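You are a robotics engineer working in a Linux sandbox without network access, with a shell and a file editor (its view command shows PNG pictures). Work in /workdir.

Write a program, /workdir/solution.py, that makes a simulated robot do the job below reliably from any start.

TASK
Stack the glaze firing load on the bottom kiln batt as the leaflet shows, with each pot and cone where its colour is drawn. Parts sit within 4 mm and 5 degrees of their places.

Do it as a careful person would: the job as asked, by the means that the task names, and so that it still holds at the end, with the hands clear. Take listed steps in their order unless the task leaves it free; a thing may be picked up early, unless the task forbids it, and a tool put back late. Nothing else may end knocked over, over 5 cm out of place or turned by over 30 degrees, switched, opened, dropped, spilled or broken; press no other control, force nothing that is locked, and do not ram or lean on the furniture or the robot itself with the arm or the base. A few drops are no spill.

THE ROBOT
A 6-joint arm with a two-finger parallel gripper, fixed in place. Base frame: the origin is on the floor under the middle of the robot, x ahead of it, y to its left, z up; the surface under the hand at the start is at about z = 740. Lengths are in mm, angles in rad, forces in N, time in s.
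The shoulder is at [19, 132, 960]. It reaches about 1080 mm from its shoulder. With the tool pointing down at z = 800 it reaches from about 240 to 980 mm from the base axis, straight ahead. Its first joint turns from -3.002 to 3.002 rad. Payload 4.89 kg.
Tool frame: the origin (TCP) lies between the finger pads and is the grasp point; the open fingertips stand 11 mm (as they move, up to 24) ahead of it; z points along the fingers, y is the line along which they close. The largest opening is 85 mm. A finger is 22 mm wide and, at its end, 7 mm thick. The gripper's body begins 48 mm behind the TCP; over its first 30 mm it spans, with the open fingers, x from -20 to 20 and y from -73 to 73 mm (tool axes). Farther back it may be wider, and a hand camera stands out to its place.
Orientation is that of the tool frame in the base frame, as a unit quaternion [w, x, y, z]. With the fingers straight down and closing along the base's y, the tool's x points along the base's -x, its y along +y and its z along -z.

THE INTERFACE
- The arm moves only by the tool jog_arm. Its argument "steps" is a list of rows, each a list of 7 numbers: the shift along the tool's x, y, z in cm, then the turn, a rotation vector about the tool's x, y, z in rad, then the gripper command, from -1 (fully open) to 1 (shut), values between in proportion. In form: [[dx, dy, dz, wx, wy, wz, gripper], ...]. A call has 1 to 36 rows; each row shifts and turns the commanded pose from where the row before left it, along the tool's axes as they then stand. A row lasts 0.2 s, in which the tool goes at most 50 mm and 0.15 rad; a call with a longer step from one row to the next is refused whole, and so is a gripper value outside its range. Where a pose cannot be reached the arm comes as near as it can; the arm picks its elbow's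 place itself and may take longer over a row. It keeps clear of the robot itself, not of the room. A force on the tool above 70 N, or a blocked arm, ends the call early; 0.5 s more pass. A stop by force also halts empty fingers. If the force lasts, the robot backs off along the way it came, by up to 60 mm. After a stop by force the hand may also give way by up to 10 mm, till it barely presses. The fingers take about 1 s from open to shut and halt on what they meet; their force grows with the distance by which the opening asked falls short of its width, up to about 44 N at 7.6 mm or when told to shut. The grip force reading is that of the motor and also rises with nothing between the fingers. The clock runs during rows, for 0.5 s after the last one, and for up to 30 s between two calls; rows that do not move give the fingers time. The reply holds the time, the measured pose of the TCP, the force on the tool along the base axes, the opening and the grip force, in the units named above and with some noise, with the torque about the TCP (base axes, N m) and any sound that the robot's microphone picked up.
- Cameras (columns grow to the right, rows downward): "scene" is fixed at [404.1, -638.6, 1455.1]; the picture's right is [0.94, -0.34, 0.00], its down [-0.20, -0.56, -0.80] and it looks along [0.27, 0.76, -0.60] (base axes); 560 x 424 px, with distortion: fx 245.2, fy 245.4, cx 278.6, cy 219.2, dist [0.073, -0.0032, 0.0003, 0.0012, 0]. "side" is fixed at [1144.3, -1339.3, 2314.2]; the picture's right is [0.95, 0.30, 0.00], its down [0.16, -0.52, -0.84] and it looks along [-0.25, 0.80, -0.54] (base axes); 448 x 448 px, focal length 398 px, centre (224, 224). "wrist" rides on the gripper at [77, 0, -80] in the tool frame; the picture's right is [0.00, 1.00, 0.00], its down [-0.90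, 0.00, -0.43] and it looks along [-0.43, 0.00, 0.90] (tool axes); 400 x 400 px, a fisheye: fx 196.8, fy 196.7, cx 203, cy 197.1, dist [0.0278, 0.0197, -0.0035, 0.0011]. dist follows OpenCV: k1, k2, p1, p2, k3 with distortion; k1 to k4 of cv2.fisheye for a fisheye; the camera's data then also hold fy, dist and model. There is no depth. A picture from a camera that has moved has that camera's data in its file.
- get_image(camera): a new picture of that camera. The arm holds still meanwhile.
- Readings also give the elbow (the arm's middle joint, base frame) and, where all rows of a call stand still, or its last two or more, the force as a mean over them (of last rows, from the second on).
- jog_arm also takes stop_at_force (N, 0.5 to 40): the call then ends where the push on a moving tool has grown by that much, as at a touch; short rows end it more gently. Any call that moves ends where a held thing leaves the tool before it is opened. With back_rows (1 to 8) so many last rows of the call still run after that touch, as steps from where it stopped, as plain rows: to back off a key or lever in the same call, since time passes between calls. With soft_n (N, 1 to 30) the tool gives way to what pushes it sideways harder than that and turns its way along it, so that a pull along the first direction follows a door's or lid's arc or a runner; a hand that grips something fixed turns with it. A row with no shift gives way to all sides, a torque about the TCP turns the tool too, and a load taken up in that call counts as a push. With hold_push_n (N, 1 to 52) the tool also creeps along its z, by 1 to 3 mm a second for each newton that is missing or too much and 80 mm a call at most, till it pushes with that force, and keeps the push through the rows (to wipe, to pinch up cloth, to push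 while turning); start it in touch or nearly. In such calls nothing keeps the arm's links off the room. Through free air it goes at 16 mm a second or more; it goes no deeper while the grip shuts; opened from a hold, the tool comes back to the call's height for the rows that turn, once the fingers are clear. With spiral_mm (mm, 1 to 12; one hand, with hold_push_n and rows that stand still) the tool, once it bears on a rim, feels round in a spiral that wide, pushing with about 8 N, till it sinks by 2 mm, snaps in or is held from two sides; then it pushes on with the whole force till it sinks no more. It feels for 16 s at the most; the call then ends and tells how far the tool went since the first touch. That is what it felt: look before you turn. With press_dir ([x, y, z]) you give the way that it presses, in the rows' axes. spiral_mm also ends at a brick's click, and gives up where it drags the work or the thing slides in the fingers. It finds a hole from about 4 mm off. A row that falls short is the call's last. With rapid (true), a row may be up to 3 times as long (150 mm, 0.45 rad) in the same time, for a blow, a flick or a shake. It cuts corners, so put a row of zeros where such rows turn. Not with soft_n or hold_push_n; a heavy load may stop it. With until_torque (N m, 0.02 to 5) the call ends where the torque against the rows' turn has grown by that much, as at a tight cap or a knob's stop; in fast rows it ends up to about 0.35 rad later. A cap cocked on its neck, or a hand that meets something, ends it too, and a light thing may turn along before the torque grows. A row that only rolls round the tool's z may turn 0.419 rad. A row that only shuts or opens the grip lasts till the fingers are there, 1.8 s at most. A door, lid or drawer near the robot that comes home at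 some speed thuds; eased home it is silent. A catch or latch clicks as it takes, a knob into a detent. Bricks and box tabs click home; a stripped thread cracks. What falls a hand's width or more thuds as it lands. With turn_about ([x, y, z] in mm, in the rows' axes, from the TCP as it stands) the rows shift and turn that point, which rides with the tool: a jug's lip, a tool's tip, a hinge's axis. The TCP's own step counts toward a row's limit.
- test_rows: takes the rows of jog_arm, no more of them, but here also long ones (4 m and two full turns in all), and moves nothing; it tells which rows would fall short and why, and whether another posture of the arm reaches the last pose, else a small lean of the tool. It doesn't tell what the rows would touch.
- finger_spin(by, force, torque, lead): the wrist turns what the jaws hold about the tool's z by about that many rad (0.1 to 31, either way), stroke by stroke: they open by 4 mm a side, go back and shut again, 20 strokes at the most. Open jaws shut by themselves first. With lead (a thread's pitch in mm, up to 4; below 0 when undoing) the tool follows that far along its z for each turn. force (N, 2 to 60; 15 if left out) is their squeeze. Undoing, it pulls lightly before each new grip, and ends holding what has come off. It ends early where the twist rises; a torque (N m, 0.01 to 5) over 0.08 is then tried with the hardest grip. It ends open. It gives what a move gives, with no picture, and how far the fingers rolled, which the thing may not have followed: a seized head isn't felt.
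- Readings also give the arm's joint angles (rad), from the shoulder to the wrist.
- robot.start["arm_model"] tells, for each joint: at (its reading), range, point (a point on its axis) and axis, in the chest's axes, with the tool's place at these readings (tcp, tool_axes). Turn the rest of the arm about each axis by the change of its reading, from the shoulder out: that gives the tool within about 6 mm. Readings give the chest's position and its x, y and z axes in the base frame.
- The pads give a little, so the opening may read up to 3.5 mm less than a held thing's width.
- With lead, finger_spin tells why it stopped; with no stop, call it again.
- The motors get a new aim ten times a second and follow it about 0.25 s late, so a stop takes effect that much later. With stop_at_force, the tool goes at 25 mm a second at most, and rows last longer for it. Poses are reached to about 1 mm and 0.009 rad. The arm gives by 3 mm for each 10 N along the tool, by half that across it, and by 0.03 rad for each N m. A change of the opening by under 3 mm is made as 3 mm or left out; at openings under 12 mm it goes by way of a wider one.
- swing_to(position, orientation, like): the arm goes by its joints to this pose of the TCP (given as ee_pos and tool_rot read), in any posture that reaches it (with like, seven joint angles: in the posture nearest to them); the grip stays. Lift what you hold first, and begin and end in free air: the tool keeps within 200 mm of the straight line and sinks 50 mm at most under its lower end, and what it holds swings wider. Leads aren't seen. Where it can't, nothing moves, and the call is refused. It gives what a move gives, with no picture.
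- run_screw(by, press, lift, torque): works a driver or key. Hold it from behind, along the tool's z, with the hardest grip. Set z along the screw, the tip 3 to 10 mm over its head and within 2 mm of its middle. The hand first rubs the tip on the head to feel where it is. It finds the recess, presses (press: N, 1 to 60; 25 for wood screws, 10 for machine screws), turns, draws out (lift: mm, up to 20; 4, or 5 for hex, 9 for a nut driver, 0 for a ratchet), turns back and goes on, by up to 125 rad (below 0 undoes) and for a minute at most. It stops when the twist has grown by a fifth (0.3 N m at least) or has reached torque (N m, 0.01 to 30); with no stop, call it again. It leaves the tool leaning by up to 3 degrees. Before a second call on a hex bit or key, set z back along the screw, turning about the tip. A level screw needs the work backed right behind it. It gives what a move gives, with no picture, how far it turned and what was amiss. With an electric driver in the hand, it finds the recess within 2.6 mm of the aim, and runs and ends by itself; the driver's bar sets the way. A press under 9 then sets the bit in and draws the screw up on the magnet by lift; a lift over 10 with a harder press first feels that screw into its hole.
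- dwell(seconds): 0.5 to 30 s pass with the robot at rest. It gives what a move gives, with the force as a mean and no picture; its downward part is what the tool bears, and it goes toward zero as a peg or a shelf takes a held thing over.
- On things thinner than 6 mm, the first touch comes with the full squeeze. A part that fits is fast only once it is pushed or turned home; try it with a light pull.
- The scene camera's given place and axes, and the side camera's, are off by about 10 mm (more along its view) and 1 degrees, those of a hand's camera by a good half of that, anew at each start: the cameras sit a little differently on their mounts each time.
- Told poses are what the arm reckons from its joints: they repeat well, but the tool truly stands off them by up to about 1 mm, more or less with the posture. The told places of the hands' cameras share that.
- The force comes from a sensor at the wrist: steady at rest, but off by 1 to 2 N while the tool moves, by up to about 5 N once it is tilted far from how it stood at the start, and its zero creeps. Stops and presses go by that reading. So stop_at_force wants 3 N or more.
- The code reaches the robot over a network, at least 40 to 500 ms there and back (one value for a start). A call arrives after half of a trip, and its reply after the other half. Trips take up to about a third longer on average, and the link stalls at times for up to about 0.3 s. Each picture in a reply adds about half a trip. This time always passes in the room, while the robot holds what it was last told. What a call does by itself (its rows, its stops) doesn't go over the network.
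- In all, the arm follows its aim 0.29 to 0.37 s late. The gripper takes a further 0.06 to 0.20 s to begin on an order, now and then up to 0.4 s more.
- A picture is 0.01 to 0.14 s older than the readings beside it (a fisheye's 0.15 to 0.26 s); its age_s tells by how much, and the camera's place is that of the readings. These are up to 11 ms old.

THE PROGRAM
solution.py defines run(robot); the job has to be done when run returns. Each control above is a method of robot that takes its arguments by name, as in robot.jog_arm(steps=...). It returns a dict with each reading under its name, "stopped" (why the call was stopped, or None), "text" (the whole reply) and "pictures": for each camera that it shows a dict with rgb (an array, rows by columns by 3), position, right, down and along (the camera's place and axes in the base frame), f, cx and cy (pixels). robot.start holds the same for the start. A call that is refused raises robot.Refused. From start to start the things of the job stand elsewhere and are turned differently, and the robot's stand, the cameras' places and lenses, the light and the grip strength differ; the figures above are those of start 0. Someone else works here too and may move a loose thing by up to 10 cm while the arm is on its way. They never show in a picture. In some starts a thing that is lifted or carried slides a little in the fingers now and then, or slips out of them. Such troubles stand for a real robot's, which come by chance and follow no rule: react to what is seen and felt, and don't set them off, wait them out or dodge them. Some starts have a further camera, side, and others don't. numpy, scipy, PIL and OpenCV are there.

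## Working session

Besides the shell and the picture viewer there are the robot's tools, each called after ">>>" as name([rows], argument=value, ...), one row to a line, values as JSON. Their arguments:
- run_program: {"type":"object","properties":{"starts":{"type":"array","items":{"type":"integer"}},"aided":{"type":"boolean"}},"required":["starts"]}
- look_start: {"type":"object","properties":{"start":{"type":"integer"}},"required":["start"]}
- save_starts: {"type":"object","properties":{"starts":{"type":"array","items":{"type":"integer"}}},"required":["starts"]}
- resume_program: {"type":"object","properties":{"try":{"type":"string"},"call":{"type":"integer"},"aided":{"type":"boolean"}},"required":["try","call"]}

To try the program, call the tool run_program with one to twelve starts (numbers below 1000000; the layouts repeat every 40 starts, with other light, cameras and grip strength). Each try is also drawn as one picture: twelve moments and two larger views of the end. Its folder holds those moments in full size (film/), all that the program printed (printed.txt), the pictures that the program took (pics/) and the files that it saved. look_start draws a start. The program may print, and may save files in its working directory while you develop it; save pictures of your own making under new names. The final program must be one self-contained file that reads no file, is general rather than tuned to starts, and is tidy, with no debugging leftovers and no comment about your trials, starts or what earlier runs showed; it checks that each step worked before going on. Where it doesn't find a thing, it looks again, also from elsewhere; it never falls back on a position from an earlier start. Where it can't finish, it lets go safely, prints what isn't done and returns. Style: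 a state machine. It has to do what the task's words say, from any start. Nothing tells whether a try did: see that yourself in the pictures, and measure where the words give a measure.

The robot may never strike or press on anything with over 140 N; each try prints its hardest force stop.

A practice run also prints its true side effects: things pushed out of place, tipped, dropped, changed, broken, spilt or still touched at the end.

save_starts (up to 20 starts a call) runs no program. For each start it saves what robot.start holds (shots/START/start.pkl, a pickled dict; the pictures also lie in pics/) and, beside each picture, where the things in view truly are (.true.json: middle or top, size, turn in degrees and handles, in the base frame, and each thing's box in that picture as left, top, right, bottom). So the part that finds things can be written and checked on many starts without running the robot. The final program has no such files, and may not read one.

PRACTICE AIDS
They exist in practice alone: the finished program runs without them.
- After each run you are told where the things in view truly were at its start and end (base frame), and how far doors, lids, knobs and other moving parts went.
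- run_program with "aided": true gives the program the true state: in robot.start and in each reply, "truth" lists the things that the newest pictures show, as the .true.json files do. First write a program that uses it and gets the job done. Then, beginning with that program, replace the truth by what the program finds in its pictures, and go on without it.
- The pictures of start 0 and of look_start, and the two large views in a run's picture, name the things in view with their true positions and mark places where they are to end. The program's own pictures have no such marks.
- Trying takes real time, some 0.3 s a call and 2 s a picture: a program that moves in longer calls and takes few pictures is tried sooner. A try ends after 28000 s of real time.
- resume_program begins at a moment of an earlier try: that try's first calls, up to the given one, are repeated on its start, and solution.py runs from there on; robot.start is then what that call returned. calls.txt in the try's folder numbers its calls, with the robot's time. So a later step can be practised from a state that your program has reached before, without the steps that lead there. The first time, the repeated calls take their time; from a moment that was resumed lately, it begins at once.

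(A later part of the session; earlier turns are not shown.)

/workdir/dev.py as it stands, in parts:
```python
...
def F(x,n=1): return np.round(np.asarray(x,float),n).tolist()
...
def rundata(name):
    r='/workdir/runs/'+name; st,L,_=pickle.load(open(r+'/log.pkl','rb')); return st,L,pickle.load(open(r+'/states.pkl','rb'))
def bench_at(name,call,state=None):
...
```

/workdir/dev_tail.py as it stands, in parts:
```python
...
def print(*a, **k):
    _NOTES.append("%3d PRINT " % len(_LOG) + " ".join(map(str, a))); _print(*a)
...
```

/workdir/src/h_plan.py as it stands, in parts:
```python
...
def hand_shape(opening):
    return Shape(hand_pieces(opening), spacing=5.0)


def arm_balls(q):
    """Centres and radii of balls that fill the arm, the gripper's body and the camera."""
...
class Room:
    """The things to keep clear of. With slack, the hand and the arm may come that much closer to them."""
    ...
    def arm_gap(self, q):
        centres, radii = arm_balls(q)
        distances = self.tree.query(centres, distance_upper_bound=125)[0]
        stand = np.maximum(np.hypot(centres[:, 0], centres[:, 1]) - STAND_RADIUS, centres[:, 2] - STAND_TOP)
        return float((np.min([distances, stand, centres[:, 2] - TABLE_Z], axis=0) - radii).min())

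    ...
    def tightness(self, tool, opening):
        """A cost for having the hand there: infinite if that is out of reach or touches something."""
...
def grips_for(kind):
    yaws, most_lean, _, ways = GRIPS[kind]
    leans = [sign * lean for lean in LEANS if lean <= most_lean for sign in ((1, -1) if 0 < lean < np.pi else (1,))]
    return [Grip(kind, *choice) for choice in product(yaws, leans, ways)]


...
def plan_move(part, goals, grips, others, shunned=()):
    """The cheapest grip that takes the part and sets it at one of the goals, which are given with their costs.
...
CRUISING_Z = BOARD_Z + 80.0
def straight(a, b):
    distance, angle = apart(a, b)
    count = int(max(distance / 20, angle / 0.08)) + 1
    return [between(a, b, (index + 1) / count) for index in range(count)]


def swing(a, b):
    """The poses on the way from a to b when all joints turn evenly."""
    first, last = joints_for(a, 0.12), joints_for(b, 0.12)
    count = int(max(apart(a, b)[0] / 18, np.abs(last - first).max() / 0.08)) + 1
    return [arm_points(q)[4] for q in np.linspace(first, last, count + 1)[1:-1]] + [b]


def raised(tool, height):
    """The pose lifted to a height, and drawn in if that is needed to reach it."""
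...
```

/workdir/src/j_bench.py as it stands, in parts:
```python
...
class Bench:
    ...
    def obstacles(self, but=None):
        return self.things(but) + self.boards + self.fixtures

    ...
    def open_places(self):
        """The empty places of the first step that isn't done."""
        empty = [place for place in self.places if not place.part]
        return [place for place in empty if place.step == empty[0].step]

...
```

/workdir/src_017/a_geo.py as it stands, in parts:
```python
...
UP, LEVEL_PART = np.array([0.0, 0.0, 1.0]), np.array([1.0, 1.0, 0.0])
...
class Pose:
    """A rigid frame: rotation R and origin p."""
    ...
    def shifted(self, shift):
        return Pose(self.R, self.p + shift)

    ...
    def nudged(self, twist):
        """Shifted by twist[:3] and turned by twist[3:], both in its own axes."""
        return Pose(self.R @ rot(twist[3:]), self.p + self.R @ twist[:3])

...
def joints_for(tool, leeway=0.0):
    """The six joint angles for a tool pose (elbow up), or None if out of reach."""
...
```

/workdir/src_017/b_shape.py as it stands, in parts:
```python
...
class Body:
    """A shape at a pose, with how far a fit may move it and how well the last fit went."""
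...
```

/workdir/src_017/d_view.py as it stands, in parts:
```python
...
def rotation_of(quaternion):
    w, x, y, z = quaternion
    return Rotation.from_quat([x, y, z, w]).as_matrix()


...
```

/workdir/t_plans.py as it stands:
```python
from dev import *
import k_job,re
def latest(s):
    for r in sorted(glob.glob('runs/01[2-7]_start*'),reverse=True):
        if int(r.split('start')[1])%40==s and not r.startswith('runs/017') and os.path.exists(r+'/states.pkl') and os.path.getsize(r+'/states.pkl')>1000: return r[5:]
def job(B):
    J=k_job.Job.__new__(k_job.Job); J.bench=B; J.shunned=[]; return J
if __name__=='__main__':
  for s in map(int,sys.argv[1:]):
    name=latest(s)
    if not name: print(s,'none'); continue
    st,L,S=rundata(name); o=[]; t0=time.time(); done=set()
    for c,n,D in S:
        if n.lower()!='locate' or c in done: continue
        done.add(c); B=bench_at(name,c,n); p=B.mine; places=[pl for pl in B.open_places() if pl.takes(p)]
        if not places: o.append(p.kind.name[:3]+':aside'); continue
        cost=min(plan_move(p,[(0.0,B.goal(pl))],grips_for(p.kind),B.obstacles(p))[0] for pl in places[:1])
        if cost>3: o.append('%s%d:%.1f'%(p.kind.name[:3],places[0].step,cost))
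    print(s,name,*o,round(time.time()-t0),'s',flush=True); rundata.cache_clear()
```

View /workdir/v/a.png

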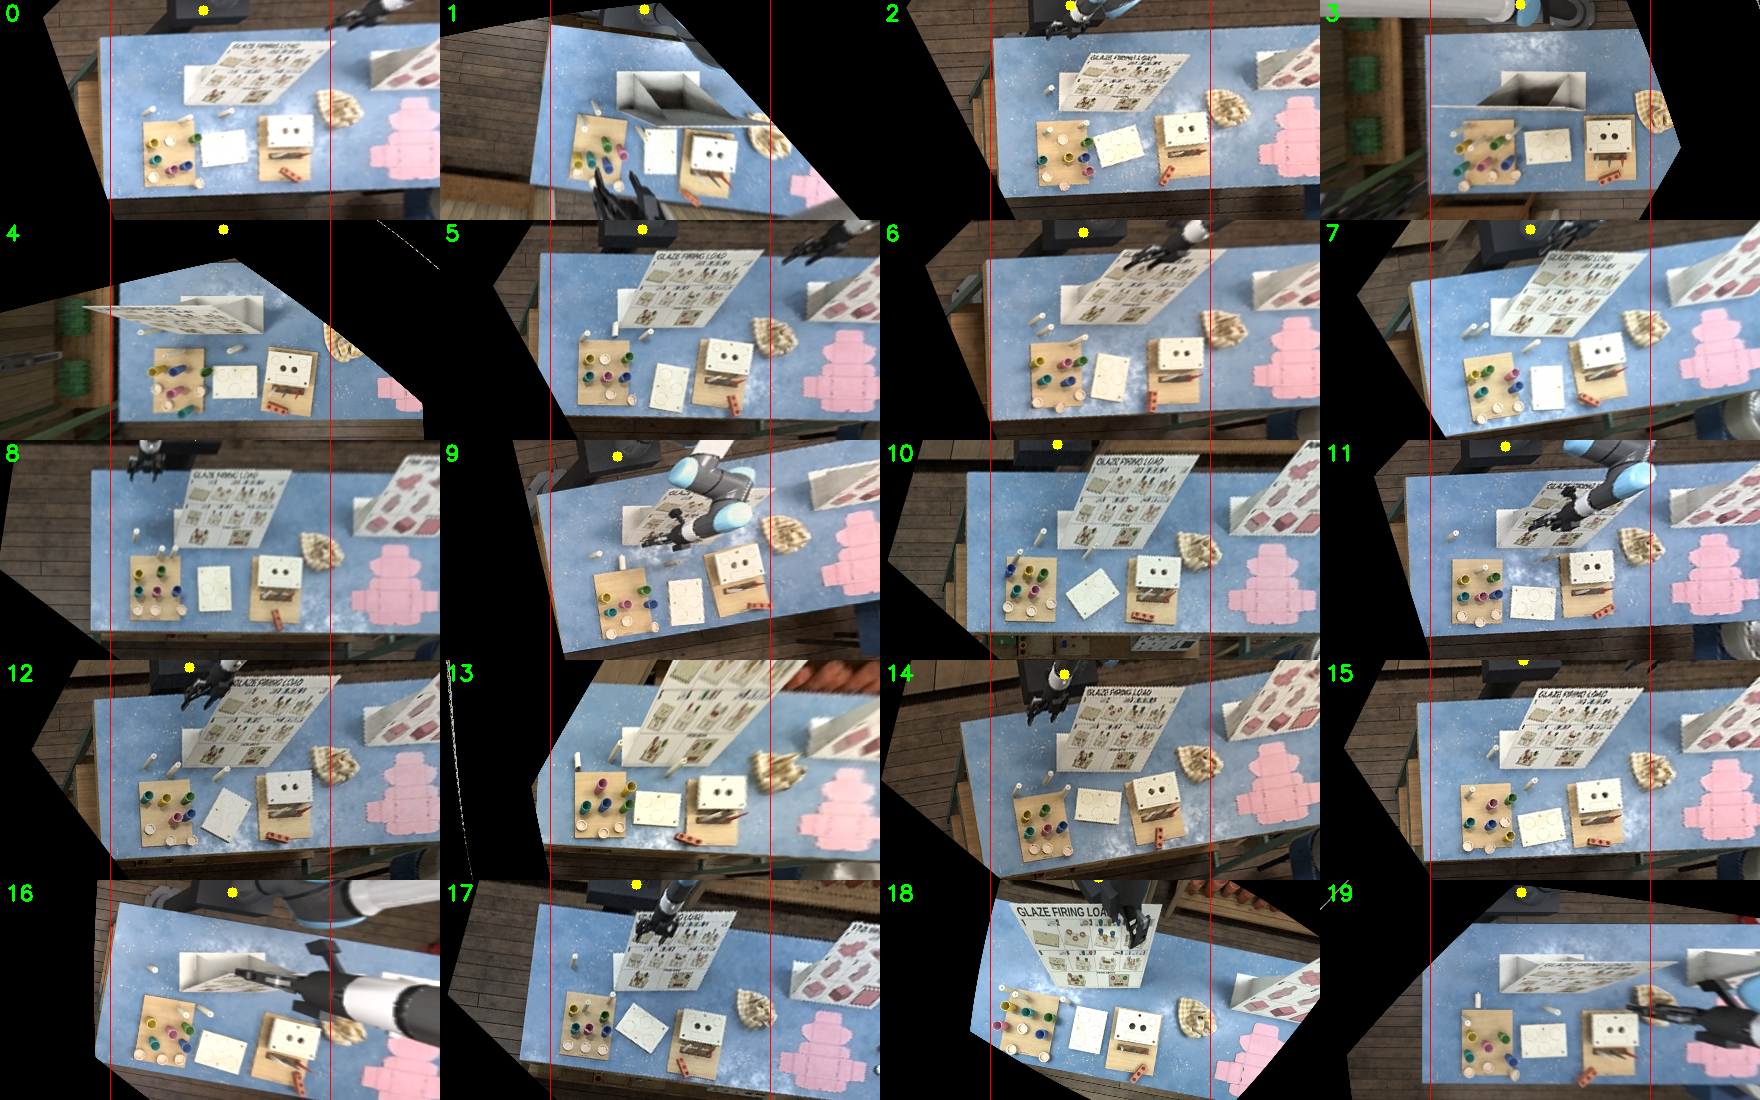

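View /workdir/v/b.png

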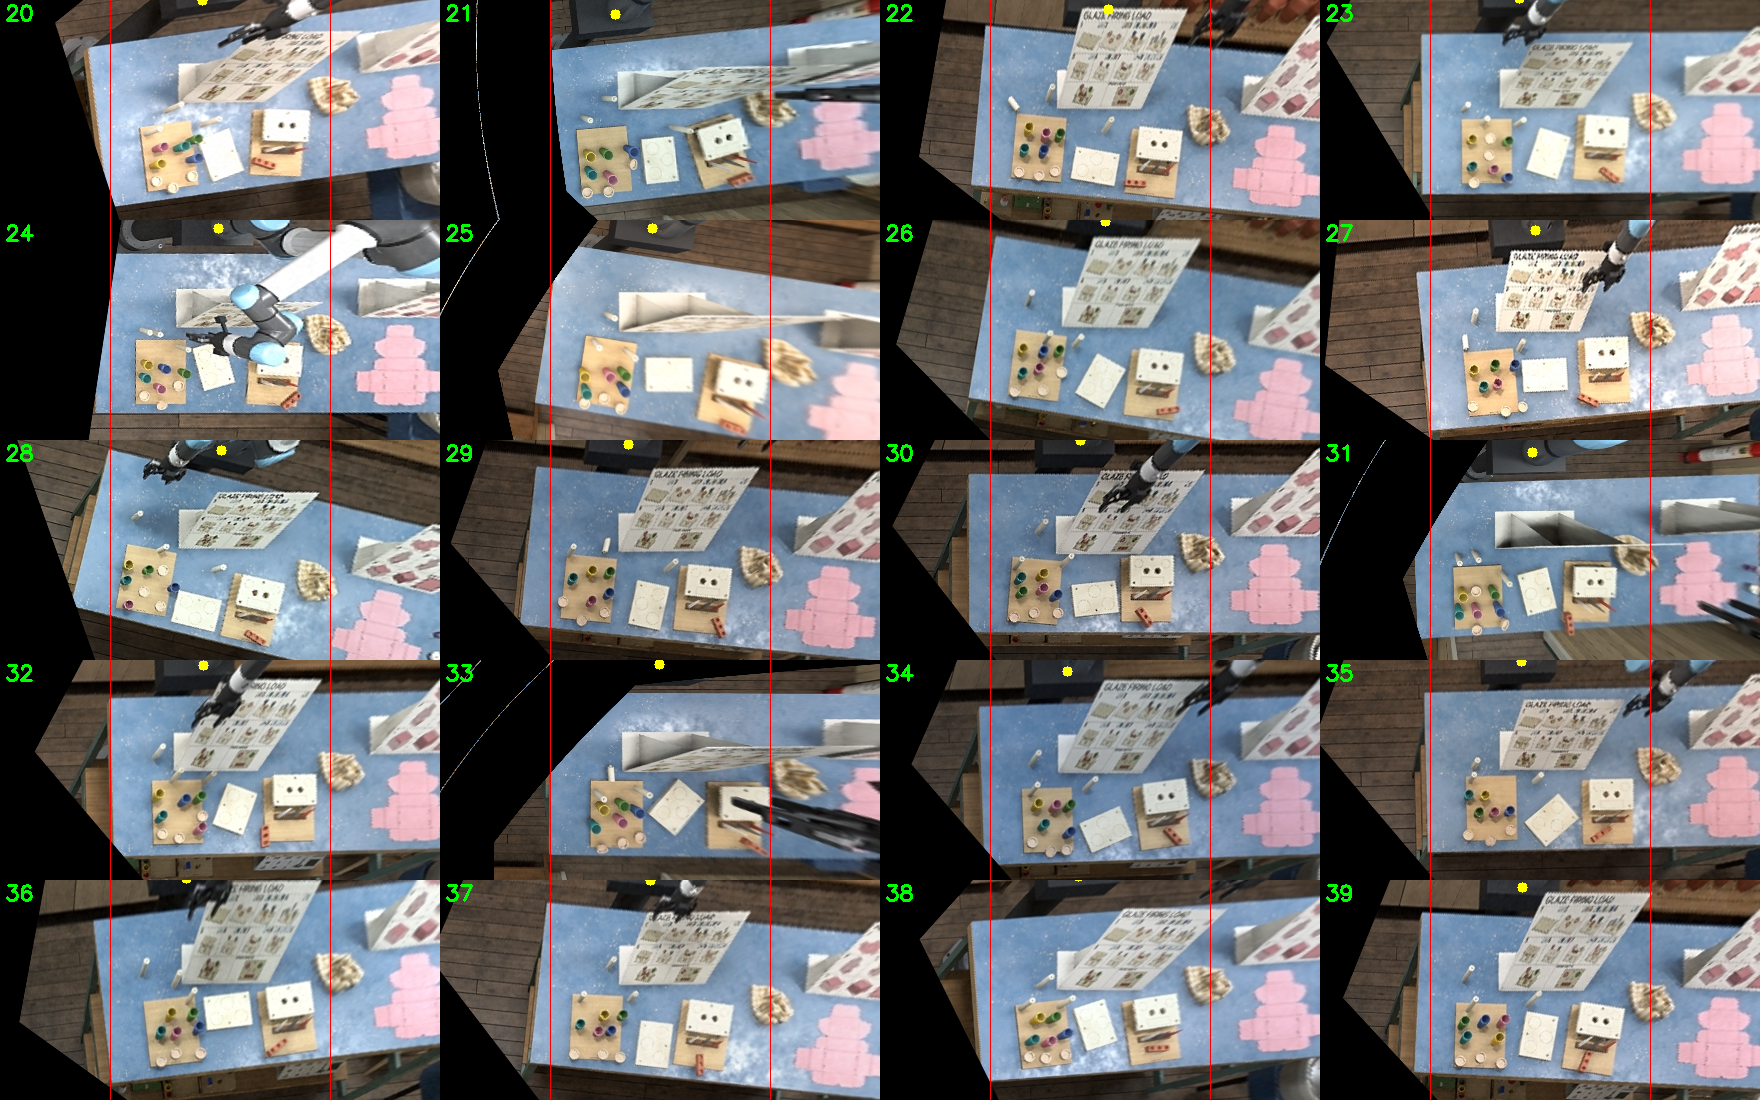

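```bash
cd /workdir && export OMP_NUM_THREADS=1 OPENBLAS_NUM_THREADS=1 && echo "--1002"; grep -n "no clear way" -B4 runs/018_start1002/notes.txt | head -14 | cut -c1-200; echo "--1003"; grep -n "fell short" -B7 runs/018_start1003/notes.txt | head -16| cut -c1-200; echo "--1015"; grep -n "no place to look" -B14 runs/018_start1015/notes.txt | head -18| cut -c1-220; echo "--1021";  grep -n "fell short" -B3 runs/018_start1021/notes.txt | cut -c1-200; cat > t.py <<'E'
from dev import *
for name,calls in (('018_start1003',(411,413,415,417,418)),('014_start59',(161,))):
    L=rundata(name)[1]
    for c in calls:
        n,k,o=L[c-1]
        if n=='jog_arm': print(name,c,F(np.delete(o['joint angles'],2),2),o['ee_pos'],o['elbow'],o['width'],len(k['steps']))
L=rundata('018_start1021')[1]
for i,(n,k,o) in enumerate(L):
    if n=='jog_arm' and i>330:
        prev=[l for l in L[:i] if l[0]=='jog_arm'][-1][2]; t=Pose(rotation_of(prev['tool_rot']),prev['ee_pos'])
        for r in k['steps']: t=t.nudged(np.r_[np.array(r[:3])*10,r[3:6]])
        d=np.linalg.norm(t.p-o['ee_pos'])
        if d>4 and not o['stopped']: print('1021',i+1,F(d),F(np.delete(o['joint angles'],2),2),o['ee_pos'],F(joints_for(t,.2),2),len(k['steps']))
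E
python t.py
```

```text
--1002
161-156  717 check <0.3 0.4 -0.0 y-149.2 t0.0> 0.48 128
162-156  717 == CHOOSE
163-156  721 plan step 4: white prop at [-88.0, -58.0] on the batt <485.1 -150.6 740.0 y102.7 t0.0> 0.97 (48 14 0.00 7.00 -0.28 [-0.80 0.25 2.42 2.75 1.30 1.87])
164-156  721 == LOCATE
165:156 PRINT locate: there is no clear way
--
168-164  750 recheck white prop <484.9 -150.5 739.7 y131.1 t0.1> 0.53 367 0.52
169-164  750 == CHOOSE
170-164  754 plan step 4: white prop at [-88.0, -58.0] on the batt <485.0 -150.5 740.0 y105.7 t0.0> 0.95 (48 14 0.00 7.00 -0.28 [-0.80 0.25 2.41 2.73 1.30 1.81])
171-164  754 == LOCATE
172:164 PRINT locate: there is no clear way
--
175-171  773 recheck white prop <484.8 -150.6 739.9 y98.5 t0.1> 0.55 366 0.54
176-171  773 == CHOOSE
--1003
364-410 1784 track holder <1.2 -0.4 -0.0 y2.0 t0.0> 0.55 153
365-410 1785 check <-0.4 0.1 -0.0 y-118.3 t0.0> 0.77 79
366-410 1785 == CHOOSE
367-410 1788 plan step 8: grey cone at [36.0, 0.0] on the holder <125.2 -211.3 739.7 y63.9 t14.6> 3.66 (19.00 None 0.00 7.00 -0.42 5.24 [-1.19 0.18 2.67 2.55 2.18 -1.17])
368-410 1788 == LOCATE
369-412 1800 locate [-3.20 1.48 -0.00] 0.23 -0.01 49 (0.06)
370-412 1800 == SEEK
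371:415 PRINT seek: the arm fell short of a pose
372-415 1809 == RECOVER
373-416 1811 == SEEK
374:417 PRINT seek: the arm fell short of a pose
375-417 1812 == RECOVER
376-417 1812 == SEEK
377:418 PRINT seek: the arm fell short of a pose
378-418 1814 == RECOVER
379-418 1814 == SEEK
--1015
381-344 1876 review step 8: red cone at [-36.0, 0.0] on the holder <0.2 -1.6 0.1 y-0.1 t0.2> 0.00 0
382-344 1876 review step 8: grey cone at [36.0, 0.0] on the holder <-0.5 -0.2 -0.1 y3.0 t0.2> 0.78 71
383-344 1876 recheck white cone <861.6 213.4 753.9 y-83.1 t88.9> 0.54 324 0.50
384-344 1880 outline cone 49 (0.37 <1014.3 201.2 744.5 y0.0 t90.0>) (0.32 <996.3 174.2 830.1 y0.0 t90.0>) (0.31 <1059.3 186.2 744.5 y0.0 t90.0>) (0.30 <847.3 372.7 753.5 y105.0 t90.0>)
385-344 1880 candidates white cone (<861.6 213.4 753.9 y-83.1 t88.8> 0.56 0.97) (<861.7 213.4 753.9 y-83.1 t88.9> 0.56 0.97) (<861.6 213.4 753.9 y-83.1 t88.9> 0.56 0.97) (<1013.7 257.9 739.3 y-177.4 t83.0> 0.40 0.46)
386-344 1880 == SURVEY
387-364 1948 found white cone <1175.2 727.9 737.9 y-172.4 t5.4> 0.43 79 False
388-364 1948 candidates white cone (<862.0 213.0 752.5 y-82.4 t88.5> 0.58 0.86) (<560.0 559.7 743.7 y-171.9 t87.5> 0.38 0.59) (<1175.2 727.9 737.9 y-172.4 t5.4> 0.67 0.64)
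389-364 1948 == CHOOSE
390-364 1948 plan step 8: white cone at [0.0, 0.0] on the holder <1175.2 727.9 737.9 y-172.4 t5.4> inf None
391-364 1991 plan aside cone inf None
392-364 PRINT choose: there is no grip for step 8: white cone at [0.0, 0.0] on the holder
393-364 1991 == RECOVER
394-364 1991 == SEEK
395:364 PRINT seek: there is no place to look from
396-364 1991 == RECOVER
397-364 1991 == SEEK
398:364 PRINT seek: there is no place to look from
--1021
389-400 1911 candidates red cone (<814.7 504.7 762.4 y114.4 t100.7> 0.53 0.95) (<814.8 504.8 762.5 y114.4 t100.7> 0.52 0.95) (<808.1 508.7 747.0 y123.5 t86.0> 0.29 0.64)
390-400 1911 == CHOOSE
391-400 1911 == SURVEY
392:401 PRINT survey: the arm fell short of a pose
018_start1003 411 [-1.19, -0.13, 2.6, 2.17, 2.18, -1.17] [140.4, -214.1, 855.9] [47.1, 52.1, 1381.9] 85.2 26
018_start1003 413 [-1.93, -0.79, 2.67, 1.84, 1.66, -1.25] [108.1, -190.3, 894.5] [173.0, 281.0, 1258.9] 85.2 14
018_start1003 415 [-1.85, -0.78, 2.67, 1.87, 1.62, -0.21] [132.0, -196.2, 896.4] [148.0, 285.1, 1263.1] 85.2 22
018_start1003 417 [-1.86, -0.84, 2.63, 1.77, 1.61, -0.18] [133.5, -192.3, 916.2] [155.9, 300.2, 1245.0] 85.2 7
018_start1003 418 [-1.86, -0.84, 2.63, 1.77, 1.61, -0.18] [133.3, -192.3, 916.4] [156.9, 300.0, 1244.9] 85.2 7
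014_start59 161 [-1.05, 0.83, 2.45, 3.97, 0.75, 2.41] [549.9, -227.7, 792.9] [223.0, -269.1, 1245.0] 39.7 13
1021 341 4.4 [0.48, 0.92, 1.27, 2.79, 1.68, 0.1] [790.3, 495.2, 847.5] [0.48, 0.91, 1.27, 2.79, 1.69, 0.1] 5
1021 354 4.9 [0.46, 0.92, 1.27, 2.78, 1.64, 0.0] [789.2, 494.7, 847.0] [0.46, 0.91, 1.27, 2.77, 1.64, 0.0] 5
1021 401 6.2 [-0.8, 0.49, 1.54, 2.03, 1.57, -2.64] [610.4, -371.4, 917.0] [-0.8, 0.48, 1.56, 2.04, 1.57, -2.63] 30
```

```bash
cd /workdir && export OMP_NUM_THREADS=1 OPENBLAS_NUM_THREADS=1 && for r in 1008 1021 1026 1018 1036 1015; do echo "-- $r"; sed -n '/INJECT/,$p' runs/018_start$r/notes.txt | grep -E "plan aside|gripped|PRINT|plan step 8.* inf|touch|check" | grep -v "recheck" | awk '/plan aside/{f=1} f' | cut -c1-175 | head -14; done
```

```text
-- 1008
301 1394 plan aside cone 24.52 (1.30 None 21 11.00 -0.38 3.14 True 33.87 [0.26 1.25 0.47 1.61 1.52 0.25] <784.0 -182.0 753.5 y75.9 t90.0>)
306 1433 gripped <0.7 0.2 -2.0 y0.2 t0.3> [-0.90 -0.50 4.70] 8.50 18.40
306 PRINT pick: the fingers shut to 8 mm on the cone
314 1457 plan step 8: white cone at [0.0, 0.0] on the holder <884.0 363.5 765.8 y83.6 t103.4> inf None
314 1494 plan aside cone 24.83 (1.30 None 21 11.00 -0.38 3.14 True 27.50 [0.25 1.27 0.43 1.57 1.48 0.36] <784.0 -182.0 753.5 y75.9 t90.0>)
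319 1527 gripped <0.5 0.3 -2.2 y-0.4 t0.4> [-1.40 -0.50 5.70] 8.70 18.30
322 PRINT carry: stopped in row 1: the held thing left the tool; the commanded pose is now the measured one
330 1551 plan step 8: white cone at [0.0, 0.0] on the holder <882.4 393.6 765.4 y111.5 t103.9> inf None
330 1571 plan aside cone 25.57 (1.30 None 13 11.00 0.38 3.14 True 40.99 [0.28 1.02 1.23 2.83 1.49 -0.63] <763.4 -265.3 753.5 y69.3 t90.0>)
335 1605 gripped <-1.6 -1.1 -2.8 y0.0 t0.2> [-2.10 0.30 3.50] 6.90 2.10
335 PRINT pick: the fingers shut to 7 mm on the cone
343 1632 plan step 8: white cone at [0.0, 0.0] on the holder <882.0 396.5 765.6 y125.7 t103.7> inf None
343 1669 plan aside cone 25.59 (1.30 None 28 11.00 -0.38 3.14 True 48.32 [0.31 1.21 0.57 1.74 1.62 0.33] <784.0 -182.0 753.5 y75.9 t90.0>)
348 1706 gripped <0.6 -0.8 -2.0 y-0.2 t0.2> [-1.80 -1.00 4.70] 8.50 18.20
-- 1021
334 1588 plan aside cone 23.91 (1.30 None 21 11.00 0.38 3.14 True 33.87 [0.47 1.02 1.26 2.87 1.68 0.11] <843.0 -72.4 753.5 y84.7 t90.0>)
339 1624 gripped <-2.2 0.7 -2.3 y-0.1 t0.2> [-2.10 0.90 5.70] 7.70 5.10
339 PRINT pick: the fingers shut to 8 mm on the cone
347 1652 plan step 8: red cone at [-36.0, 0.0] on the holder <813.9 505.4 762.5 y114.8 t101.2> inf None
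347 1687 plan aside cone 23.27 (1.30 None 21 11.00 0.38 3.14 True 27.50 [0.45 1.01 1.26 2.86 1.61 0.00] <843.0 -72.4 753.5 y84.7 t90.0>)
352 1726 gripped <-0.7 -0.1 -2.0 y-0.1 t0.5> [-1.90 0.40 5.90] 8.00 31.00
352 PRINT pick: the fingers shut to 8 mm on the cone
401 PRINT survey: the arm fell short of a pose
467 PRINT Not done: step 8: red cone at [-36.0, 0.0] on the holder
-- 1026
326 1496 plan aside cone 24.20 (1.30 None 28 11.00 0.38 3.14 True 27.50 [0.33 1.02 1.29 2.93 1.64 -0.04] <743.8 -300.2 753.5 y116.1 t90.0>)
331 1532 gripped <-0.4 0.0 -1.7 y-0.3 t0.4> [1.60 -1.00 4.40] 7.70 19.30
331 PRINT pick: the fingers shut to 8 mm on the cone
339 1554 plan step 8: red cone at [-36.0, 0.0] on the holder <879.7 404.3 765.5 y109.2 t104.1> inf None
339 1577 plan aside cone 24.24 (1.30 None 28 11.00 0.00 3.14 True 33.87 [0.33 1.06 0.99 2.30 1.64 0.24] <804.2 -169.0 753.5 y77.2 t90.0>)
344 1611 gripped <-0.7 -0.7 -2.9 y0.2 t0.3> [-1.20 -1.20 7.20] 6.80 19.30
344 PRINT pick: the fingers shut to 7 mm on the cone
352 1635 plan step 8: red cone at [-36.0, 0.0] on the holder <884.5 431.7 763.7 y108.4 t102.7> inf None
352 1683 plan aside cone 7.48 (1.30 None 21 11.00 0.61 3.14 True 40.99 [0.27 1.07 1.29 3.12 1.32 -0.50] <745.4 -227.9 749.0 y-18.4 t0.0>)
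357 1726 gripped <-3.6 -1.9 -5.1 y-0.2 t0.2> [-1.40 -0.20 6.90] 3.50 17.20
357 PRINT pick: the fingers shut to 4 mm on the cone
491 PRINT Not done: step 8: red cone at [-36.0, 0.0] on the holder
-- 1018
327 1513 plan aside cone 24.83 (1.30 None 28 11.00 0.38 3.14 True 33.87 [1.14 1.04 1.27 2.96 1.69 -0.01] <752.4 421.9 753.5 y121.4 t90.0>)
332 1550 gripped <-1.7 0.0 -1.7 y0.3 t0.3> [0.60 -2.50 1.90] 8.30 5.10
332 PRINT pick: the fingers shut to 8 mm on the cone
340 1572 plan step 8: red cone at [-36.0, 0.0] on the holder <346.7 875.4 765.7 y159.7 t104.0> inf None
340 1590 plan aside cone 24.18 (1.30 None 13 11.00 0.38 3.14 True 27.50 [1.11 1.05 1.21 2.90 1.58 -0.14] <752.4 421.9 753.5 y121.4 t90.0>)
345 1627 gripped <0.1 0.1 -0.5 y0.0 t0.1> [1.00 -1.70 -1.60] 10.90 8.90
350 1650 touch True [0.04 0.16 0.17] [-0.40 -0.80 -0.20]
353 1656 check <0.7 -0.0 -0.3 y0.0 t0.0> 0.76 112
353 1656 plan step 8: red cone at [-36.0, 0.0] on the holder <752.2 422.6 753.6 y121.4 t90.0> inf None
353 1705 plan aside cone 6.72 (1.30 None 21 11.00 0.61 3.14 True 48.32 [0.22 0.86 1.57 2.80 1.07 -0.89] <700.4 328.9 749.0 y27.2 t0.0>)
358 1741 gripped <-1.2 0.2 -1.7 y0.1 t0.3> [0.70 -2.00 2.20] 9.30 3.50
362 1765 touch True [0.14 -1.26 0.76] [4.30 -3.80 -3.40]
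362 PRINT place: the cone has left the fingers
370 1795 plan step 8: red cone at [-36.0, 0.0] on the holder <695.3 334.3 753.5 y23.2 t90.0> inf None
-- 1036
336 1562 plan aside cone 24.30 (1.30 None 28 11.00 0.00 3.14 True 27.50 [0.40 1.16 0.79 2.25 1.72 0.81] <830.7 -205.0 753.5 y75.1 t90.0>)
341 1608 gripped <0.2 -0.0 -3.0 y-0.1 t0.4> [-2.50 -1.10 6.70] 5.50 15.60
341 PRINT pick: the fingers shut to 6 mm on the cone
349 1631 plan step 8: red cone at [-36.0, 0.0] on the holder <898.8 437.8 766.4 y67.5 t104.2> inf None
349 1692 plan aside cone inf None
349 PRINT choose: there is no grip for step 8: red cone at [-36.0, 0.0] on the holder
355 1739 plan step 8: red cone at [-36.0, 0.0] on the holder <897.4 437.7 767.5 y66.7 t106.0> inf None
355 1769 plan aside cone inf None
355 PRINT choose: there is no grip for step 8: red cone at [-36.0, 0.0] on the holder
361 1827 plan step 8: red cone at [-36.0, 0.0] on the holder <898.7 437.3 767.6 y67.0 t105.5> inf None
361 1861 plan aside cone 25.87 (1.30 None 21 11.00 -0.38 3.14 True 33.87 [0.29 1.26 0.51 1.85 1.32 0.95] <763.5 -260.5 753.5 y69.7 t90.0>)
366 1911 gripped <0.9 0.1 -2.6 y-0.1 t0.2> [-1.60 0.60 4.70] 7.00 16.30
366 PRINT pick: the fingers shut to 7 mm on the cone
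414 2060 plan step 8: red cone at [-36.0, 0.0] on the holder <895.8 432.3 766.0 y55.0 t104.0> inf None
-- 1015
296 1489 plan aside cone 23.16 (1.30 None 21 11.00 0.00 0.00 True 27.50 [0.10 1.08 0.87 1.95 1.57 -0.01] <765.9 -210.5 753.5 y123.2 t90.0>)
301 1528 gripped <0.1 0.5 -3.0 y-0.3 t0.4> [-0.60 1.20 6.40] 7.50 26.40
301 PRINT pick: the fingers shut to 8 mm on the cone
314 1576 gripped <0.0 0.2 0.8 y0.1 t0.4> [0.10 0.00 -1.10] 28.00 30.00
320 1596 check <0.3 0.1 0.0 y0.0 t0.0> 0.60 155
320 1596 plan step 8: white cone at [0.0, 0.0] on the holder <861.8 213.1 753.6 y-82.7 t90.0> inf None
320 1674 plan aside cone 23.45 (1.30 None 21 11.00 0.38 0.00 True 27.50 [0.09 0.96 1.27 2.62 1.56 -0.03] <765.9 -210.5 753.5 y123.2 t90.0>)
325 1722 gripped <-0.8 -0.5 -2.5 y-0.2 t0.3> [-0.80 0.10 3.10] 8.50 22.40
325 PRINT pick: the fingers shut to 8 mm on the cone
333 1756 plan step 8: white cone at [0.0, 0.0] on the holder <861.1 213.1 753.6 y-82.9 t90.0> inf None
333 1806 plan aside cone 23.75 (1.30 None 28 11.00 0.00 0.00 True 27.50 [0.10 1.10 0.83 1.93 1.57 -0.02] <765.9 -210.5 753.5 y123.2 t90.0>)
337 PRINT pick: the hand didn't get down to the cone freely
364 1948 plan step 8: white cone at [0.0, 0.0] on the holder <1175.2 727.9 737.9 y-172.4 t5.4> inf None
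364 1991 plan aside cone inf None
```

```bash
cd /workdir && export OMP_NUM_THREADS=1 OPENBLAS_NUM_THREADS=1 && cat > t.py <<'E'
from t_plans import *
name='018_start1002'; st,L,S=rundata(name)
for call in (156,164):
    B=bench_at(name,call,'locate'); p=B.mine; pl=B.open_places()[0]
    cost,grip,tool,goal=plan_move(p,[(0.0,B.goal(pl))],grips_for(p.kind),B.obstacles(p))
    o=[l[2] for l in L[:call] if l[0]=='jog_arm'][-1]; start=Pose(rotation_of(o['tool_rot']),o['ee_pos']); goal=tool.shifted(70*UP); room=Room(B.obstacles())
    op=85 if room.tightness(goal,85)<2 else grip.opening; op=max(op,o['width'])
    def gaps(t):
        q=joints_for(t,.12)
        if q is None: return np.full(4,-np.inf),None
        c,r=arm_balls(q); return np.array([room.arm_gap(q),*room.gaps(Body(hand_shape(round(op)),t))]),int((room.tree.query(c)[0]-r).argmin())
    print(call,F(start.p),F(goal.p),op,F(gaps(start)[0]),F(gaps(goal)[0]))
    needed=np.minimum([8,15,15,15],np.minimum(gaps(start)[0],gaps(goal)[0])-1.5)
    for lift in (0,100,160,240,330):
        h=max(min(start.p[2],goal.p[2]),CRUISING_Z+24)+lift; up,over=raised(start,h),raised(goal,h)
        for nm,seg in (('up',straight(start,up)),('swing',swing(up,over)),('down',straight(over,goal))):
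            bad=[(F(t.p,0),F(gaps(t)[0]),gaps(t)[1]) for t in seg if not np.all(gaps(t)[0]>=needed)]
            if bad: print('   ',lift,nm,len(bad),min(bad,key=lambda b:min(b[1])))
E
python t.py
```

```text
Traceback (most recent call last):
  File "/workdir/t.py", line 4, in <module>
    B=bench_at(name,call,'locate'); p=B.mine; pl=B.open_places()[0]
  File "/workdir/dev.py", line 88, in bench_at
    st,L,S=rundata(name); c,n,D=[s for s in S if s[0]<=call and state in(None,s[1])][-1]
                                ~~~~~~~~~~~~~~~~~~~~~~~~~~~~~~~~~~~~~~~~~~~~~~~~~~~~^^^^
IndexError: list index out of range
```

```bash
cd /workdir && ls && wc -l src/* && cat t.py && cat build.py && cat ed.py
```

```text
ba0.py
base.py
build.py
cal0.npy
calls.py
cam.py
collect_run.py
collect_tail.py
colours.pkl
colours2.pkl
dev.py
dev_tail.py
e1.py
e2.py
e3.py
e4.py
e5.py
ed.py
inject.py
lay.py
leaf0.pkl
mkset.py
mkstates.py
n.sh
pics
rp.py
runs
shots
snaps.py
solution.py
src
src_009
src_011
src_012
src_013
src_014
src_017
start0
stats.py
t.py
t2.py
t_bias.py
t_early.py
t_end.py
t_far.py
t_feas.py
t_gap.py
t_hand.py
t_lean.py
t_model.py
t_odd.py
t_plans.py
t_recheck.py
t_rods.py
t_search.py
t_top.py
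t_touch.py
th.py
v
   156 src/a_geo.py
   135 src/b_shape.py
    91 src/c_parts.py
   179 src/d_view.py
   126 src/f_fit.py
   395 src/g_search.py
   320 src/h_plan.py
    73 src/i_arm.py
   326 src/j_bench.py
   552 src/k_job.py
  2353 total
from t_plans import *
name='018_start1002'; st,L,S=rundata(name)
for call in (156,164):
    B=bench_at(name,call,'locate'); p=B.mine; pl=B.open_places()[0]
    cost,grip,tool,goal=plan_move(p,[(0.0,B.goal(pl))],grips_for(p.kind),B.obstacles(p))
    o=[l[2] for l in L[:call] if l[0]=='jog_arm'][-1]; start=Pose(rotation_of(o['tool_rot']),o['ee_pos']); goal=tool.shifted(70*UP); room=Room(B.obstacles())
    op=85 if room.tightness(goal,85)<2 else grip.opening; op=max(op,o['width'])
    def gaps(t):
        q=joints_for(t,.12)
        if q is None: return np.full(4,-np.inf),None
        c,r=arm_balls(q); return np.array([room.arm_gap(q),*room.gaps(Body(hand_shape(round(op)),t))]),int((room.tree.query(c)[0]-r).argmin())
    print(call,F(start.p),F(goal.p),op,F(gaps(start)[0]),F(gaps(goal)[0]))
    needed=np.minimum([8,15,15,15],np.minimum(gaps(start)[0],gaps(goal)[0])-1.5)
    for lift in (0,100,160,240,330):
        h=max(min(start.p[2],goal.p[2]),CRUISING_Z+24)+lift; up,over=raised(start,h),raised(goal,h)
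        for nm,seg in (('up',straight(start,up)),('swing',swing(up,over)),('down',straight(over,goal))):
            bad=[(F(t.p,0),F(gaps(t)[0]),gaps(t)[1]) for t in seg if not np.all(gaps(t)[0]>=needed)]
            if bad: print('   ',lift,nm,len(bad),min(bad,key=lambda b:min(b[1])))
import glob,sys,re
dev = len(sys.argv)<2 or sys.argv[1]!='final'
out=[]
for f in sorted(glob.glob('/workdir/src/[a-z]_*.py')):
    lines=[l for l in open(f).read().split('\n') if not re.match(r'from [a-z]_\w+ import \*',l) and (dev or not l.endswith('#dev'))]
    out.append('\n'.join(lines).strip('\n'))
s='\n\n\n'.join(out)+'\n'
if dev: s+=open('/workdir/dev_tail.py').read()
open('/workdir/solution.py','w').write(s); compile(s,'solution.py','exec'); print(len(s.split('\n')),'lines')
def sub(f,a,b):
    f='/workdir/src/'+f.removesuffix('.py')+'.py' if '/' not in f else f
    s=open(f).read(); assert s.count(a)>=1,(f,a); open(f,'w').write(s.replace(a,b))
def between(f,a,b,new):
    f='/workdir/src/'+f.removesuffix('.py')+'.py' if '/' not in f else f
    s=open(f).read(); i=s.index(a); j=s.index(b,i+1) if b else len(s); open(f,'w').write(s[:i]+new+s[j:])
```

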